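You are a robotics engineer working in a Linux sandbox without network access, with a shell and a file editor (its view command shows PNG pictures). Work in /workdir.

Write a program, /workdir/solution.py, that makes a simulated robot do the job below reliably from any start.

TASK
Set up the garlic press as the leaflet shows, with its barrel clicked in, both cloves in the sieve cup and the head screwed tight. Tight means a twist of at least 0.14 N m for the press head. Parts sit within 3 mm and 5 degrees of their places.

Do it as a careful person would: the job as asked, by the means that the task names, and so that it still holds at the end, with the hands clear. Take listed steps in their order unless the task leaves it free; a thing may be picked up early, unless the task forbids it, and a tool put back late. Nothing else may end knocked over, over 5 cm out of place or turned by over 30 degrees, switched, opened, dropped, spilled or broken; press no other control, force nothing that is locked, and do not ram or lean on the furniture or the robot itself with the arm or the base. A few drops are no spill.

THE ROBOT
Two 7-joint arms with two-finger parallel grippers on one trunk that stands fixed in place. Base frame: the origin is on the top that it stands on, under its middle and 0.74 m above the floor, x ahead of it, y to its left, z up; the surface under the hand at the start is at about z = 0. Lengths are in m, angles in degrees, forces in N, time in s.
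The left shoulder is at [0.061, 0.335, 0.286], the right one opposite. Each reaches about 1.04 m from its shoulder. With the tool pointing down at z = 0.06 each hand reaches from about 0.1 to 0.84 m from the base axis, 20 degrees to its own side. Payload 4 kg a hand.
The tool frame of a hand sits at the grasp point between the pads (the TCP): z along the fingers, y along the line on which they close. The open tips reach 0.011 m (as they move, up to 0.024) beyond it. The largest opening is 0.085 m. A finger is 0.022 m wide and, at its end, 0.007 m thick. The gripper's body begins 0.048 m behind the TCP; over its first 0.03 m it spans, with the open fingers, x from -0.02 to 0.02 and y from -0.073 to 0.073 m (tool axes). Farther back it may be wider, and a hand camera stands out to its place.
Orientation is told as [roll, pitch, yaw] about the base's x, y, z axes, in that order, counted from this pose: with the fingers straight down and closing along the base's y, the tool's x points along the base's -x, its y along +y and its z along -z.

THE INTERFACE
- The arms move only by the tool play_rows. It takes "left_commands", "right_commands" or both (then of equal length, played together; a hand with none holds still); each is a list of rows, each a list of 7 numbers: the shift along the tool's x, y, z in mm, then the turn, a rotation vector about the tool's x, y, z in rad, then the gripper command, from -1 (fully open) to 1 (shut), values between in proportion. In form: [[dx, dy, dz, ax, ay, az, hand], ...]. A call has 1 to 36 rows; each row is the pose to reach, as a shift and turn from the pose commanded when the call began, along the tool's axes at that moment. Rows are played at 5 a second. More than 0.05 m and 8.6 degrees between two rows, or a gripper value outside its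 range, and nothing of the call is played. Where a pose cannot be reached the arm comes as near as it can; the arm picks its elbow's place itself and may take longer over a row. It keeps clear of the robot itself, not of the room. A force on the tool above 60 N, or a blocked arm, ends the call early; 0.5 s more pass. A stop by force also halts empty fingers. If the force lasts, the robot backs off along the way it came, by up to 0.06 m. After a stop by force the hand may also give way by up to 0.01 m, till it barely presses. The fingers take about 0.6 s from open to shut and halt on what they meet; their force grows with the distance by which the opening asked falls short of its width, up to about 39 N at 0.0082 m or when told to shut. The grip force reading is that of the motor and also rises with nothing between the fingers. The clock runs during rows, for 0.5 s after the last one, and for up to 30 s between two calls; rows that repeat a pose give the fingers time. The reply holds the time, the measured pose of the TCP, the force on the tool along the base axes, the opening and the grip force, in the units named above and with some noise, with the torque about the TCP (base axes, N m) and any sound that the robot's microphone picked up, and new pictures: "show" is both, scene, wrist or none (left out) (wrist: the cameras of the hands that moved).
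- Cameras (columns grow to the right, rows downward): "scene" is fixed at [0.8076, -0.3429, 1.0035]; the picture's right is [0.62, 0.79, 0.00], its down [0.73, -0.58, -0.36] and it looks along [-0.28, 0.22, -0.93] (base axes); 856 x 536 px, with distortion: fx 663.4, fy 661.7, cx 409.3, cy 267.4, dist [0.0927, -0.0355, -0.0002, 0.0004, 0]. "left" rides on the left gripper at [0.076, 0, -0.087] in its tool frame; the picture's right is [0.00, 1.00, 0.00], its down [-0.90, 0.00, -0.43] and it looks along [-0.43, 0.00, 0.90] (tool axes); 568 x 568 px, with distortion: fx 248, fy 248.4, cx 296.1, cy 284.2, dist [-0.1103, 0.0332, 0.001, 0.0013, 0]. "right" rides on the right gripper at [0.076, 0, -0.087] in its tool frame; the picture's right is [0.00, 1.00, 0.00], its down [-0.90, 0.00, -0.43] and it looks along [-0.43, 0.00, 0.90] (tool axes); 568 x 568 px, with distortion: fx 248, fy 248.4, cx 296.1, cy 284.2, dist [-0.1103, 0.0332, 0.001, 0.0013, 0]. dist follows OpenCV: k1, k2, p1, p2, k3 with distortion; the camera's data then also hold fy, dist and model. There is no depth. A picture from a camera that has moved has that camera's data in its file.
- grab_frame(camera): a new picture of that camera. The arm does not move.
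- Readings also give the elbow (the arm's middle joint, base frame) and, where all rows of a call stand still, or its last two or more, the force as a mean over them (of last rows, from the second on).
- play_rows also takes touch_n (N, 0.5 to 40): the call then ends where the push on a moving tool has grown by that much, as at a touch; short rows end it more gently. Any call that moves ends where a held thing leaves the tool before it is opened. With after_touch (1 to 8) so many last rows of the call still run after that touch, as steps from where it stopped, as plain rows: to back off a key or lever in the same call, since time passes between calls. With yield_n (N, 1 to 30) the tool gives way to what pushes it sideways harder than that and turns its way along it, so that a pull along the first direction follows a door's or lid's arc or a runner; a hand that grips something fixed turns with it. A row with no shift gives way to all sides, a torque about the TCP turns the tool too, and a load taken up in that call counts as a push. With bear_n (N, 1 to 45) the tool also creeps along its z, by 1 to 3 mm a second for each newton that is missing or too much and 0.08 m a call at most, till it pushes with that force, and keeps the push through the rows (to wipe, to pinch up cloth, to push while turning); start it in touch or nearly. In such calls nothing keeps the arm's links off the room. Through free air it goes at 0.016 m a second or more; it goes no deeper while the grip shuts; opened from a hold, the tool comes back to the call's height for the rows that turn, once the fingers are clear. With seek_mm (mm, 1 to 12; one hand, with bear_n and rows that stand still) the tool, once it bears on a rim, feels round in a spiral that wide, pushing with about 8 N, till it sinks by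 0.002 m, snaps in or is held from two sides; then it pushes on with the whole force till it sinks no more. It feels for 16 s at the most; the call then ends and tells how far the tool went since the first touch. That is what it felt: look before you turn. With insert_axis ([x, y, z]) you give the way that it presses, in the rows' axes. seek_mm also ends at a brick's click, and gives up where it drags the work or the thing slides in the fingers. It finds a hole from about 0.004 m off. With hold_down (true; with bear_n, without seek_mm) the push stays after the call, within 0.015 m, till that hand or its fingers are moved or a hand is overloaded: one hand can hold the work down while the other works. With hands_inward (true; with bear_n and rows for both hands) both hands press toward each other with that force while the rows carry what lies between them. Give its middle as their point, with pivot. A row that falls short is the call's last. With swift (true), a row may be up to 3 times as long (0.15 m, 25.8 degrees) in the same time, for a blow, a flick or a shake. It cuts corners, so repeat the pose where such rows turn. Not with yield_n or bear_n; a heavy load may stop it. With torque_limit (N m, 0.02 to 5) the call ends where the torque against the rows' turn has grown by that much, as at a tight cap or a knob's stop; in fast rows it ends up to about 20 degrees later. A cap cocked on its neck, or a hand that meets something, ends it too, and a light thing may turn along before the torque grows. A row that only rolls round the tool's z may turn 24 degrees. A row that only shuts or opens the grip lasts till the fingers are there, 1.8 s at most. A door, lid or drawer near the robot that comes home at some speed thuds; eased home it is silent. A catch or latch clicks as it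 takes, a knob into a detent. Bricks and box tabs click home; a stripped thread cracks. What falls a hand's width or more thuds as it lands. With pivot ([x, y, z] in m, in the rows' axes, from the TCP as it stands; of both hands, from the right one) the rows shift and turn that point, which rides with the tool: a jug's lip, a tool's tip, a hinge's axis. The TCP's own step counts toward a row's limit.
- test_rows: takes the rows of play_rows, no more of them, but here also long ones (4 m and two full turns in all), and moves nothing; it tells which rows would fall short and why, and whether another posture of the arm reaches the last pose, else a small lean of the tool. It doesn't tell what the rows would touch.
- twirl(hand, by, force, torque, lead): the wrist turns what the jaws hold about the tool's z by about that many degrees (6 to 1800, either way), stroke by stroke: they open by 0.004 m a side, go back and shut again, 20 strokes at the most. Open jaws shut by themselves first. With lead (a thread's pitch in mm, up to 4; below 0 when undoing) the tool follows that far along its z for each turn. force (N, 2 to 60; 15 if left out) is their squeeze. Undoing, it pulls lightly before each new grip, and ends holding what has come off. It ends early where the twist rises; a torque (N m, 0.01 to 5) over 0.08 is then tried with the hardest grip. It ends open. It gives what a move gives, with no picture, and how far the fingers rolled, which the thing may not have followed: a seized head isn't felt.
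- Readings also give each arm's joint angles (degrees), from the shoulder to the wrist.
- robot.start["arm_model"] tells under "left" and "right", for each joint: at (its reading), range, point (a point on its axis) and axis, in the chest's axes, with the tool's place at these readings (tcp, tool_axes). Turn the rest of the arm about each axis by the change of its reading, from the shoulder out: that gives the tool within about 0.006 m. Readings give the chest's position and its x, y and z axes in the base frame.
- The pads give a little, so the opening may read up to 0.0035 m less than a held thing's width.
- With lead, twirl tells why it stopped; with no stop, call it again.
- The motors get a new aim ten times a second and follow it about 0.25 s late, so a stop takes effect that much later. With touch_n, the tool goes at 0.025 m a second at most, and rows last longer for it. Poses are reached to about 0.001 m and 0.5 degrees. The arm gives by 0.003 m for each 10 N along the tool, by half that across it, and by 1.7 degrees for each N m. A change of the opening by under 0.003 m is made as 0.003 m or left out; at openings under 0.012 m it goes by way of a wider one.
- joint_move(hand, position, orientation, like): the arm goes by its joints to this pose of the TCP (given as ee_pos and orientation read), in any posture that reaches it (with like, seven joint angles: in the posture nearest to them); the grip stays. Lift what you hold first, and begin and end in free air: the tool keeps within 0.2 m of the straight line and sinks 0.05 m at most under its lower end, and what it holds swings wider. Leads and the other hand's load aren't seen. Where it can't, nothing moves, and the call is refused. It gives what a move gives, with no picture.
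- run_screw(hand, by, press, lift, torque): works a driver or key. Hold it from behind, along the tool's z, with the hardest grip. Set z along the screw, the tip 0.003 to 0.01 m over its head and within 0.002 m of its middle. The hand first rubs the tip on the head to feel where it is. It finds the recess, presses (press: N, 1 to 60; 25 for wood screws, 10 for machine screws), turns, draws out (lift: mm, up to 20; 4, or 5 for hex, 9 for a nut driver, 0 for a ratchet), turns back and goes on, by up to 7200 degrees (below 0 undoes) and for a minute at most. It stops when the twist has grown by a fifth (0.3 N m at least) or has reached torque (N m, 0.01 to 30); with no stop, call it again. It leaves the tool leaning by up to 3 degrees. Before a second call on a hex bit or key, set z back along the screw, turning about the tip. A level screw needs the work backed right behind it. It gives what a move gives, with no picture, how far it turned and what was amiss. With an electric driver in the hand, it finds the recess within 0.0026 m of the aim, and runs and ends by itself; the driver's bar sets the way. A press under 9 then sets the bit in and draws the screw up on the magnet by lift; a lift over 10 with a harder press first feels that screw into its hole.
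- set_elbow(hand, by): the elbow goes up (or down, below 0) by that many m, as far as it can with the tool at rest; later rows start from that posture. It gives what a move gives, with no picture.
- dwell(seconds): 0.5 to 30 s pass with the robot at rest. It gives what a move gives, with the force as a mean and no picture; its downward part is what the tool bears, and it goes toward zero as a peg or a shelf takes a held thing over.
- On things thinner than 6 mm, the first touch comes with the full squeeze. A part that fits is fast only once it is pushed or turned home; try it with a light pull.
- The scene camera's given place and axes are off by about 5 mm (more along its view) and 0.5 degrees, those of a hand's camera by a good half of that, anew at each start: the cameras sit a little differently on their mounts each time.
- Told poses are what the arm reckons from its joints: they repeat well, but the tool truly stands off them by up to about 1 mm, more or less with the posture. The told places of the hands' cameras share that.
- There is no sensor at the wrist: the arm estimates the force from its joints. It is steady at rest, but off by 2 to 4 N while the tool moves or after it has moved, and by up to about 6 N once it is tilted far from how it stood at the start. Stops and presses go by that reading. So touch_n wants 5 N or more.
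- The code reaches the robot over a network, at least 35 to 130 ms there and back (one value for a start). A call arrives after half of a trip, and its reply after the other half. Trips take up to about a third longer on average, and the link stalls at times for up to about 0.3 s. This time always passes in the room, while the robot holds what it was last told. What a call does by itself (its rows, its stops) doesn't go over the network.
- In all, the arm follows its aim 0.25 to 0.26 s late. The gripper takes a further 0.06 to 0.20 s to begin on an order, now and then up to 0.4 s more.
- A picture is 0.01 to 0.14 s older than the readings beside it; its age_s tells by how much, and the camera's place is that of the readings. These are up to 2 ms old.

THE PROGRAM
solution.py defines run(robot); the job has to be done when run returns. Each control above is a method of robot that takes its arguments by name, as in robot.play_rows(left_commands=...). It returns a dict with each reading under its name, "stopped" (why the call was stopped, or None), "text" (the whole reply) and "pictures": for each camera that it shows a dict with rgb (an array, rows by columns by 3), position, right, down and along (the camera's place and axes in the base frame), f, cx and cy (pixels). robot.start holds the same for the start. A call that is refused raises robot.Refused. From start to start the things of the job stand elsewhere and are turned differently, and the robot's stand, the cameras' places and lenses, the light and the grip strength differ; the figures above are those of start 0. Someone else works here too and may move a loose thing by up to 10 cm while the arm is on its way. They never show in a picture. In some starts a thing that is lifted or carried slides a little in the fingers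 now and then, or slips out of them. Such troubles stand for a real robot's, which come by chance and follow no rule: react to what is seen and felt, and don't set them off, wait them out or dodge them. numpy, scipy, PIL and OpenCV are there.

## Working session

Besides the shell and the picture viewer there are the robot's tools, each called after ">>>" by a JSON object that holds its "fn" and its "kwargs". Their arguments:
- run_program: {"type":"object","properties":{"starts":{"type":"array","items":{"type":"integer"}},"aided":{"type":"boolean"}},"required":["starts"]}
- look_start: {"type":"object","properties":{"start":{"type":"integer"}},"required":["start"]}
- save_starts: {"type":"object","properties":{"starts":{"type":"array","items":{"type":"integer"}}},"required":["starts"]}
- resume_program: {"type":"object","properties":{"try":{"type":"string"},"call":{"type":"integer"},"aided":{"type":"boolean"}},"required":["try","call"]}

Start 0 reads:
t: 0.0
left_ee_pos: [0.4497, 0.0957, 0.2453]
left_orientation: [0.0, 0.0, 0.0]
left_force: [0.0, 0.0, 0.0]
left_moment: [0.0, 0.0, 0.0]
left_gripper_width: 0.0853
left_gripper_force: 0.0
left_joint angles: [12.0, 25.7, -28.2, 88.5, 12.7, 69.0, 137.6]
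left_elbow: [0.2373, 0.2989, 0.6661]
right_ee_pos: [0.4801, -0.3586, 0.2643]
right_orientation: [0.0, -0.1, 0.0]
right_force: [0.0, 0.0, 0.0]
right_moment: [0.0, 0.0, 0.0]
right_gripper_width: 0.0853
right_gripper_force: 0.1
right_joint angles: [38.0, 25.2, 61.4, 94.9, -22.9, 73.7, -152.3]
right_elbow: [0.2101, -0.2241, 0.664]
chest position: [-0.0, 0.0, 0.286]
chest axes: [[1.0, -0.0002, 0.0], [0.0002, 1.0, 0.0], [0.0, 0.0, 1.0]]
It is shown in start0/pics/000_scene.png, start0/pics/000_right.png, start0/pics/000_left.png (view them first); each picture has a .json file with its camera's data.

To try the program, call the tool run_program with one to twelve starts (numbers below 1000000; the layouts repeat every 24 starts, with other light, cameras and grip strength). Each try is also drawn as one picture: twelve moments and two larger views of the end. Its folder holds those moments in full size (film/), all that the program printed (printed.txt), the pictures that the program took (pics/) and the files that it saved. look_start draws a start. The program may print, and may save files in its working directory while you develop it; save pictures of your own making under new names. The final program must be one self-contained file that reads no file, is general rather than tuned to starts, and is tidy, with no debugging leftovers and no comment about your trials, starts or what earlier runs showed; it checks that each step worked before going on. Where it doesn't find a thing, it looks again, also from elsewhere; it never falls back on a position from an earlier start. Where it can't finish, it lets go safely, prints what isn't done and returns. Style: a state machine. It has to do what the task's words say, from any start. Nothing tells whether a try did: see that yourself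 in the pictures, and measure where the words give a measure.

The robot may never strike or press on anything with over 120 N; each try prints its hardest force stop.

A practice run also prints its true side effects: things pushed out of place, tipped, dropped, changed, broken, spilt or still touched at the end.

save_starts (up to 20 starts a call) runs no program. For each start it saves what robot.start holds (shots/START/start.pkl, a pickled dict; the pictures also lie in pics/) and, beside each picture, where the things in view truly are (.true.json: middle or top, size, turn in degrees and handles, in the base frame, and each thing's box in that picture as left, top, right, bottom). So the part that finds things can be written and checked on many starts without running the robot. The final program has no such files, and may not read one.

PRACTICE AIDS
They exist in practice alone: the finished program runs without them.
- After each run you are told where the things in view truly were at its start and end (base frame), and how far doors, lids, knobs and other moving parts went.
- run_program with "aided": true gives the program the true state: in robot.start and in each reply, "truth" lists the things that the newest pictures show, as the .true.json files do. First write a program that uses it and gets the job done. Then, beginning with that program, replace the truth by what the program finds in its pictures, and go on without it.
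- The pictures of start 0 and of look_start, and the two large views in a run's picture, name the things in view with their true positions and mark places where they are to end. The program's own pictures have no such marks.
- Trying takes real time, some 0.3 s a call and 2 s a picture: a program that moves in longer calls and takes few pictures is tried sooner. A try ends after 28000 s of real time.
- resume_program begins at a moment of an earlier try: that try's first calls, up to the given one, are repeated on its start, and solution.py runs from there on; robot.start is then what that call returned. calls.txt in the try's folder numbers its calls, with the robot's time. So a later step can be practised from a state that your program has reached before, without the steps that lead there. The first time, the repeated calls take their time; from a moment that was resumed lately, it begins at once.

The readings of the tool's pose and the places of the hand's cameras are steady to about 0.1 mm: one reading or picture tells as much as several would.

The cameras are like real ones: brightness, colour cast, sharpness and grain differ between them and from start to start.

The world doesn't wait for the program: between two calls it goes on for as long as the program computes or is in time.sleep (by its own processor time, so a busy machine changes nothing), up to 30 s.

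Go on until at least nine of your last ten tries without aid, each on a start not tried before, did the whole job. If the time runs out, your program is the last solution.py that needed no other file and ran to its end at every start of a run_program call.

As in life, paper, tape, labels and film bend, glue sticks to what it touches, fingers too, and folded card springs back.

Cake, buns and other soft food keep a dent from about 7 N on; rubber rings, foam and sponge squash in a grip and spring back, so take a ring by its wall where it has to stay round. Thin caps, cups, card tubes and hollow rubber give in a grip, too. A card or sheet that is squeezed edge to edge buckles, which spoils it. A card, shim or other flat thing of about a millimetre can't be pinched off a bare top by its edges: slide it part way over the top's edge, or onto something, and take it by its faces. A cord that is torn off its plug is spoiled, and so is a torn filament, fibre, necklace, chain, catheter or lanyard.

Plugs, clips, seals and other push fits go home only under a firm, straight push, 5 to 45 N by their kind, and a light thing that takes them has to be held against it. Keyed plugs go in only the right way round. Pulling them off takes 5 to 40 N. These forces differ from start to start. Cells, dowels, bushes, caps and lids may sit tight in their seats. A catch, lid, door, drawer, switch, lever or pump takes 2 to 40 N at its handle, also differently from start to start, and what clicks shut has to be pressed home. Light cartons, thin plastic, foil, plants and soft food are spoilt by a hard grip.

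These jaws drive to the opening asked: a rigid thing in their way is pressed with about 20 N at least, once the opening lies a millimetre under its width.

```bash
cd /workdir; ls -laR . | head -50; cat start0/pics/*.json
```

```text
.:
total 16
drwxr-xr-x  4 agent agent 4096 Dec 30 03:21 .
drwxr-xr-x 22 root  root  4096 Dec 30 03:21 ..
drwxr-xr-x  2 agent agent 4096 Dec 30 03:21 pics
drwxr-xr-x  3 agent agent 4096 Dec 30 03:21 start0

./pics:
total 8
drwxr-xr-x 2 agent agent 4096 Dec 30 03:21 .
drwxr-xr-x 4 agent agent 4096 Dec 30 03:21 ..

./start0:
total 12
drwxr-xr-x 3 agent agent 4096 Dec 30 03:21 .
drwxr-xr-x 4 agent agent 4096 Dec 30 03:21 ..
drwxr-xr-x 2 agent agent 4096 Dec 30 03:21 pics

./start0/pics:
total 1492
drwxr-xr-x 2 agent agent   4096 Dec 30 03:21 .
drwxr-xr-x 3 agent agent   4096 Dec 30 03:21 ..
-rw-r--r-- 1 agent agent    271 Jan  1  1970 000_left.json
-rw-r--r-- 1 agent agent 439969 Jan  1  1970 000_left.png
-rw-r--r-- 1 agent agent    273 Jan  1  1970 000_right.json
-rw-r--r-- 1 agent agent 357112 Jan  1  1970 000_right.png
-rw-r--r-- 1 agent agent    276 Jan  1  1970 000_scene.json
-rw-r--r-- 1 agent agent 701258 Jan  1  1970 000_scene.png
{"position": [0.3736, 0.0952, 0.3311], "right": [0.0009, 1.0, 0.0003], "down": [0.902, -0.0009, 0.4318], "along": [0.4318, -0.0001, -0.902], "f": 248.0, "cx": 296.1, "cy": 284.2, "fy": 248.4, "dist": [-0.1103, 0.0332, 0.001, 0.0013, 0], "model": "radial", "age_s": 0.105}{"position": [0.4049, -0.3589, 0.3515], "right": [0.0002, 1.0, 0.0002], "down": [0.9017, -0.0002, 0.4324], "along": [0.4324, 0.0002, -0.9017], "f": 248.0, "cx": 296.1, "cy": 284.2, "fy": 248.4, "dist": [-0.1103, 0.0332, 0.001, 0.0013, 0], "model": "radial", "age_s": 0.087}{"position": [0.8076, -0.3429, 1.0035], "right": [0.6167, 0.7872, 0.0], "down":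 [0.7345, -0.5755, -0.3595], "along": [-0.283, 0.2217, -0.9331], "f": 663.4, "cx": 409.3, "cy": 267.4, "fy": 661.7, "dist": [0.0927, -0.0355, -0.0002, 0.0004, 0], "model": "radial", "age_s": 0.106}
```

View /workdir/start0/pics/000_scene.png

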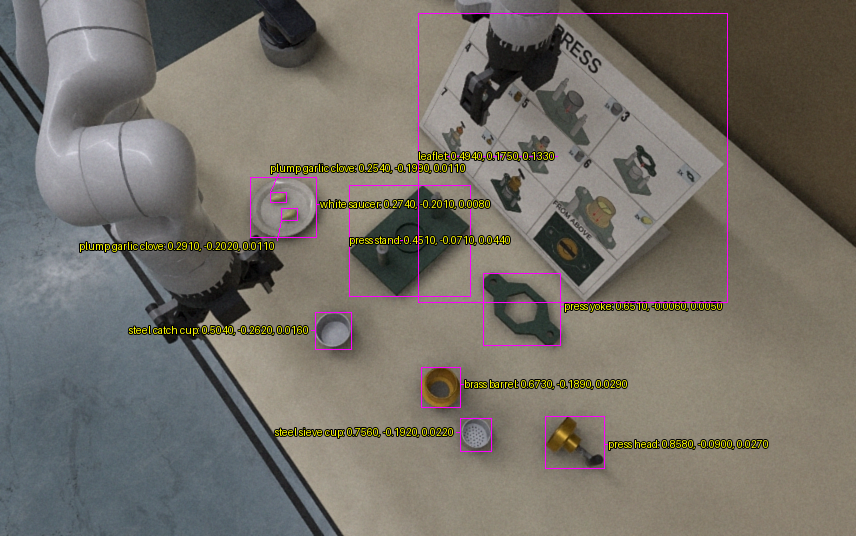

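View /workdir/start0/pics/000_right.png

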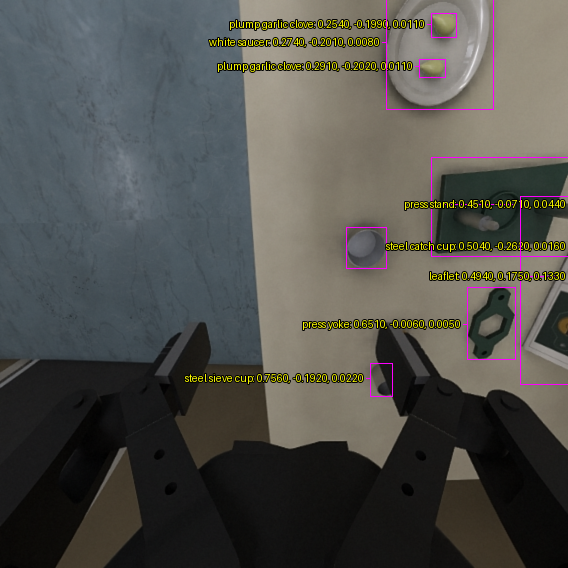

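View /workdir/start0/pics/000_left.png

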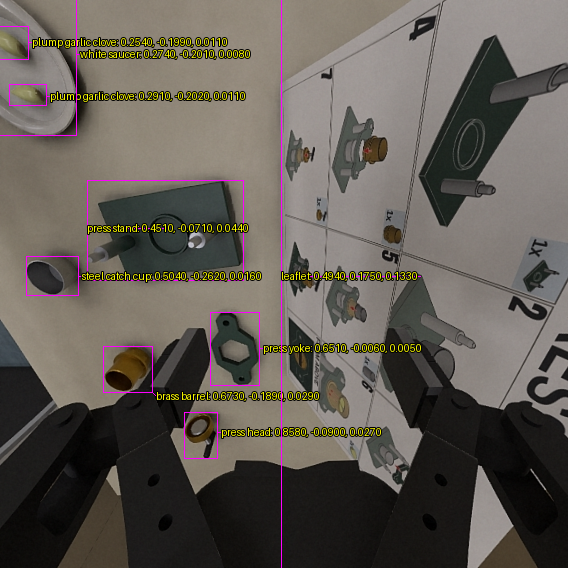

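>>> {"fn": "save_starts", "kwargs": {"starts": [0,1,2,3,4,5,6,7,8,9,10,11,12,13,14,15,16,17,18,19]}}

```text
shots/0: start.pkl, pics/000_scene.true.json, pics/000_right.true.json, pics/000_left.true.json
shots/1: start.pkl, pics/000_scene.true.json, pics/000_right.true.json, pics/000_left.true.json
shots/2: start.pkl, pics/000_scene.true.json, pics/000_right.true.json, pics/000_left.true.json
shots/3: start.pkl, pics/000_scene.true.json, pics/000_right.true.json, pics/000_left.true.json
shots/4: start.pkl, pics/000_scene.true.json, pics/000_right.true.json, pics/000_left.true.json
shots/5: start.pkl, pics/000_scene.true.json, pics/000_right.true.json, pics/000_left.true.json
shots/6: start.pkl, pics/000_scene.true.json, pics/000_right.true.json, pics/000_left.true.json
shots/7: start.pkl, pics/000_scene.true.json, pics/000_right.true.json, pics/000_left.true.json
shots/8: start.pkl, pics/000_scene.true.json, pics/000_right.true.json, pics/000_left.true.json
shots/9: start.pkl, pics/000_scene.true.json, pics/000_right.true.json, pics/000_left.true.json
shots/10: start.pkl, pics/000_scene.true.json, pics/000_right.true.json, pics/000_left.true.json
shots/11: start.pkl, pics/000_scene.true.json, pics/000_right.true.json, pics/000_left.true.json
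shots/12: start.pkl, pics/000_scene.true.json, pics/000_right.true.json, pics/000_left.true.json
shots/13: start.pkl, pics/000_scene.true.json, pics/000_right.true.json, pics/000_left.true.json
shots/14: start.pkl, pics/000_scene.true.json, pics/000_right.true.json, pics/000_left.true.json
shots/15: start.pkl, pics/000_scene.true.json, pics/000_right.true.json, pics/000_left.true.json
shots/16: start.pkl, pics/000_scene.true.json, pics/000_right.true.json, pics/000_left.true.json
shots/17: start.pkl, pics/000_scene.true.json, pics/000_right.true.json, pics/000_left.true.json
shots/18: start.pkl, pics/000_scene.true.json, pics/000_right.true.json, pics/000_left.true.json
shots/19: start.pkl, pics/000_scene.true.json, pics/000_right.true.json, pics/000_left.true.json
```

```bash
cd /workdir; nproc; free -g; python3 -c "import cv2, scipy, numpy; print(cv2.__version__, scipy.__version__, numpy.__version__)"; pip list 2>/dev/null | head -50; python3 --version
```

```text
2
               total        used        free      shared  buff/cache   available
Mem:               3           0           3           0           0           3
Swap:              0           0           0
4.12.0 1.16.1 2.3.5
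Python 3.13.15
```

>>> {"fn": "save_starts", "kwargs": {"starts": [20,21,22,23,24,25,26,27,28,29,30,31,32,33,34,35,36,37,38,39]}}

```text
shots/20: start.pkl, pics/000_scene.true.json, pics/000_right.true.json, pics/000_left.true.json
shots/21: start.pkl, pics/000_scene.true.json, pics/000_right.true.json, pics/000_left.true.json
shots/22: start.pkl, pics/000_scene.true.json, pics/000_right.true.json, pics/000_left.true.json
shots/23: start.pkl, pics/000_scene.true.json, pics/000_right.true.json, pics/000_left.true.json
shots/24: start.pkl, pics/000_scene.true.json, pics/000_right.true.json, pics/000_left.true.json
shots/25: start.pkl, pics/000_scene.true.json, pics/000_right.true.json, pics/000_left.true.json
shots/26: start.pkl, pics/000_scene.true.json, pics/000_right.true.json, pics/000_left.true.json
shots/27: start.pkl, pics/000_scene.true.json, pics/000_right.true.json, pics/000_left.true.json
shots/28: start.pkl, pics/000_scene.true.json, pics/000_right.true.json, pics/000_left.true.json
shots/29: start.pkl, pics/000_scene.true.json, pics/000_right.true.json, pics/000_left.true.json
shots/30: start.pkl, pics/000_scene.true.json, pics/000_right.true.json, pics/000_left.true.json
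shots/31: start.pkl, pics/000_scene.true.json, pics/000_right.true.json, pics/000_left.true.json
shots/32: start.pkl, pics/000_scene.true.json, pics/000_right.true.json, pics/000_left.true.json
shots/33: start.pkl, pics/000_scene.true.json, pics/000_right.true.json, pics/000_left.true.json
shots/34: start.pkl, pics/000_scene.true.json, pics/000_right.true.json, pics/000_left.true.json
shots/35: start.pkl, pics/000_scene.true.json, pics/000_right.true.json, pics/000_left.true.json
shots/36: start.pkl, pics/000_scene.true.json, pics/000_right.true.json, pics/000_left.true.json
shots/37: start.pkl, pics/000_scene.true.json, pics/000_right.true.json, pics/000_left.true.json
shots/38: start.pkl, pics/000_scene.true.json, pics/000_right.true.json, pics/000_left.true.json
shots/39: start.pkl, pics/000_scene.true.json, pics/000_right.true.json, pics/000_left.true.json
```

```bash
cd /workdir; ls shots/0 shots/0/pics; cat shots/0/pics/000_scene.true.json; echo; python3 -c "
import pickle
d=pickle.load(open('shots/0/start.pkl','rb'))
for k,v in d.items():
    if k!='pictures': print(k,':',v)
for k,v in d['pictures'].items():
    print(k,{a:(b if a!='rgb' else b.shape) for a,b in v.items()})
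"
```

```text
shots/0:
pics
start.pkl

shots/0/pics:
000_left.json
000_left.png
000_left.true.json
000_right.json
000_right.png
000_right.true.json
000_scene.json
000_scene.png
000_scene.true.json
{"time_s": 0.0, "things": [{"name": "press stand", "centre": [0.451, -0.071, 0.044], "size": [0.17, 0.11, 0.088], "yaw": 97.0, "tilt": 0, "foot_top_z": [0.0, 0.088], "box": [349, 185, 470, 296]}, {"name": "steel catch cup", "centre": [0.504, -0.262, 0.016], "size": [0.054, 0.054, 0.032], "yaw": 45.0, "tilt": 0, "foot_top_z": [0.0, 0.032], "box": [315, 312, 351, 349]}, {"name": "press yoke", "centre": [0.651, -0.006, 0.005], "size": [0.148, 0.072, 0.01], "yaw": -174.0, "tilt": 0, "foot_top_z": [0.0, 0.01], "box": [483, 273, 560, 345]}, {"name": "steel sieve cup", "centre": [0.756, -0.192, 0.022], "size": [0.04, 0.04, 0.044], "yaw": -34.0, "tilt": 0, "foot_top_z": [0.0, 0.044], "box": [460, 418, 491, 451]}, {"name": "plump garlic clove", "centre": [0.254, -0.199, 0.011], "size": [0.015, 0.027, 0.013], "yaw": -12.0, "tilt": 9, "foot_top_z": [0.003, 0.02], "box": [270, 192, 286, 202]}, {"name": "plump garlic clove", "centre": [0.291, -0.202, 0.011], "size": [0.015, 0.027, 0.013], "yaw": 4.0, "tilt": 9, "foot_top_z": [0.003, 0.02], "box": [281, 208, 297, 220]}, {"name": "brass barrel", "centre": [0.673, -0.189, 0.029], "size": [0.058, 0.057, 0.058], "yaw": 108.0, "tilt": 0, "foot_top_z": [0.0, 0.058], "box": [421, 367, 460, 407]}, {"name": "press head", "centre": [0.858, -0.09, 0.027], "size": [0.054, 0.054, 0.07], "yaw": -58.0, "tilt": 90, "foot_top_z": [0.0, 0.054], "box": [545, 416, 604, 468]}, {"name": "leaflet", "centre": [0.494, 0.175, 0.133], "size": [0.42, 0.193, 0.265], "yaw": 0.0, "tilt": 0, "foot_top_z": [0.0, 0.265], "box": [418, 13, 727, 302]}, {"name": "white saucer",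 "centre": [0.274, -0.201, 0.008], "size": [0.11, 0.11, 0.015], "yaw": -5.0, "tilt": 0, "foot_top_z": [0.0, 0.015], "box": [250, 177, 316, 237]}]}
stopped : None
text : t: 0.0
left_ee_pos: [0.4497, 0.0957, 0.2453]
left_orientation: [0.0, 0.0, 0.0]
left_force: [0.0, 0.0, 0.0]
left_moment: [0.0, 0.0, 0.0]
left_gripper_width: 0.0853
left_gripper_force: 0.0
left_joint angles: [12.0, 25.7, -28.2, 88.5, 12.7, 69.0, 137.6]
left_elbow: [0.2373, 0.2989, 0.6661]
right_ee_pos: [0.4801, -0.3586, 0.2643]
right_orientation: [0.0, -0.1, 0.0]
right_force: [0.0, 0.0, 0.0]
right_moment: [0.0, 0.0, 0.0]
right_gripper_width: 0.0853
right_gripper_force: 0.1
right_joint angles: [38.0, 25.2, 61.4, 94.9, -22.9, 73.7, -152.3]
right_elbow: [0.2101, -0.2241, 0.664]
chest position: [-0.0, 0.0, 0.286]
chest axes: [[1.0, -0.0002, 0.0], [0.0002, 1.0, 0.0], [0.0, 0.0, 1.0]]
t : 0.0
left_ee_pos : [0.4497, 0.0957, 0.2453]
left_orientation : [0.0, 0.0, 0.0]
left_force : [0.0, 0.0, 0.0]
left_moment : [0.0, 0.0, 0.0]
left_gripper_width : 0.0853
left_gripper_force : 0.0
left_joint angles : [12.0, 25.7, -28.2, 88.5, 12.7, 69.0, 137.6]
left_elbow : [0.2373, 0.2989, 0.6661]
right_ee_pos : [0.4801, -0.3586, 0.2643]
right_orientation : [0.0, -0.1, 0.0]
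right_force : [0.0, 0.0, 0.0]
right_moment : [0.0, 0.0, 0.0]
right_gripper_width : 0.0853
right_gripper_force : 0.1
right_joint angles : [38.0, 25.2, 61.4, 94.9, -22.9, 73.7, -152.3]
right_elbow : [0.2101, -0.2241, 0.664]
chest position : [-0.0, 0.0, 0.286]
chest axes : [[1.0, -0.0002, 0.0], [0.0002, 1.0, 0.0], [0.0, 0.0, 1.0]]
arm_model : {'left': {'at': [12.01, 25.67, -28.16, 88.53, 12.66, 68.95, 137.63], 'range': [[-175.0, 175.0], [-126.0, 126.0], [-175.0, 175.0], [2.0, 145.0], [-175.0, 175.0], [-117.0, 117.0], [-175.0, 175.0]], 'point': [[0.06, 0.33, -0.1283], [0.0611, 0.3353, 0.0], [0.1516, 0.3225, 0.1897], [0.2369, 0.2986, 0.3806], [0.3768, 0.1626, 0.3071], [0.4498, 0.0959, 0.2691], [0.4497, 0.0957, 0.1016]], 'axis': [[0.0, 0.0, -1.0], [0.208, 0.9781, 0.0], [0.4237, -0.0901, 0.9013], [0.5994, 0.7739, -0.2044], [0.6897, -0.629, -0.3587], [0.6739, 0.7389, 0.0001], [0.0004, -0.0002, -1.0]], 'slides': [False, False, False, False, False, False, False], 'tcp': [0.4498, 0.0957, -0.0404], 'tool_axes': [[-1.0, 0.0, -0.0004], [0.0, 1.0, -0.0002], [0.0004, -0.0002, -1.0]]}, 'right': {'at': [37.98, 25.16, 61.41, 94.9, -22.87, 73.66, -152.25], 'range': [[-175.0, 175.0], [-126.0, 126.0], [-175.0, 175.0], [2.0, 145.0], [-175.0, 175.0], [-117.0, 117.0], [-175.0, 175.0]], 'point': [[0.06, -0.33, -0.1283], [0.0633, -0.3342, 0.0], [0.1377, -0.2842, 0.1905], [0.2104, -0.2237, 0.3785], [0.3896, -0.3112, 0.3177], [0.4797, -0.3583, 0.2881], [0.48, -0.3583, 0.1206]], 'axis': [[0.0, 0.0, 1.0], [-0.6153, 0.7883, 0.0], [-0.3352, -0.2616, -0.9051], [0.332, 0.8663, -0.3733], [-0.8499, 0.4464, 0.2801], [0.465, 0.8853, -0.0002], [-0.0011, 0.0008, 1.0]], 'slides': [False, False, False, False, False, False, False], 'tcp': [0.4801, -0.3584, -0.0214], 'tool_axes': [[-1.0, -0.0006, -0.0011], [-0.0006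, 1.0, -0.0008], [0.0011, -0.0008, -1.0]]}}
scene {'position': array([ 0.8076, -0.3429,  1.0035]), 'right': array([0.6167, 0.7872, 0.    ]), 'down': array([ 0.7345, -0.5755, -0.3595]), 'along': array([-0.283 ,  0.2217, -0.9331]), 'f': 663.4, 'cx': 409.3, 'cy': 267.4, 'fy': 661.7, 'dist': array([ 0.0927, -0.0355, -0.0002,  0.0004,  0.    ]), 'model': 'radial', 'age_s': 0.106, 'rgb': (536, 856, 3)}
right {'position': array([ 0.4049, -0.3589,  0.3515]), 'right': array([2.e-04, 1.e+00, 2.e-04]), 'down': array([ 9.017e-01, -2.000e-04,  4.324e-01]), 'along': array([ 4.324e-01,  2.000e-04, -9.017e-01]), 'f': 248.0, 'cx': 296.1, 'cy': 284.2, 'fy': 248.4, 'dist': array([-0.1103,  0.0332,  0.001 ,  0.0013,  0.    ]), 'model': 'radial', 'age_s': 0.087, 'rgb': (568, 568, 3)}
left {'position': array([0.3736, 0.0952, 0.3311]), 'right': array([9.e-04, 1.e+00, 3.e-04]), 'down': array([ 9.020e-01, -9.000e-04,  4.318e-01]), 'along': array([ 4.318e-01, -1.000e-04, -9.020e-01]), 'f': 248.0, 'cx': 296.1, 'cy': 284.2, 'fy': 248.4, 'dist': array([-0.1103,  0.0332,  0.001 ,  0.0013,  0.    ]), 'model': 'radial', 'age_s': 0.105, 'rgb': (568, 568, 3)}
```

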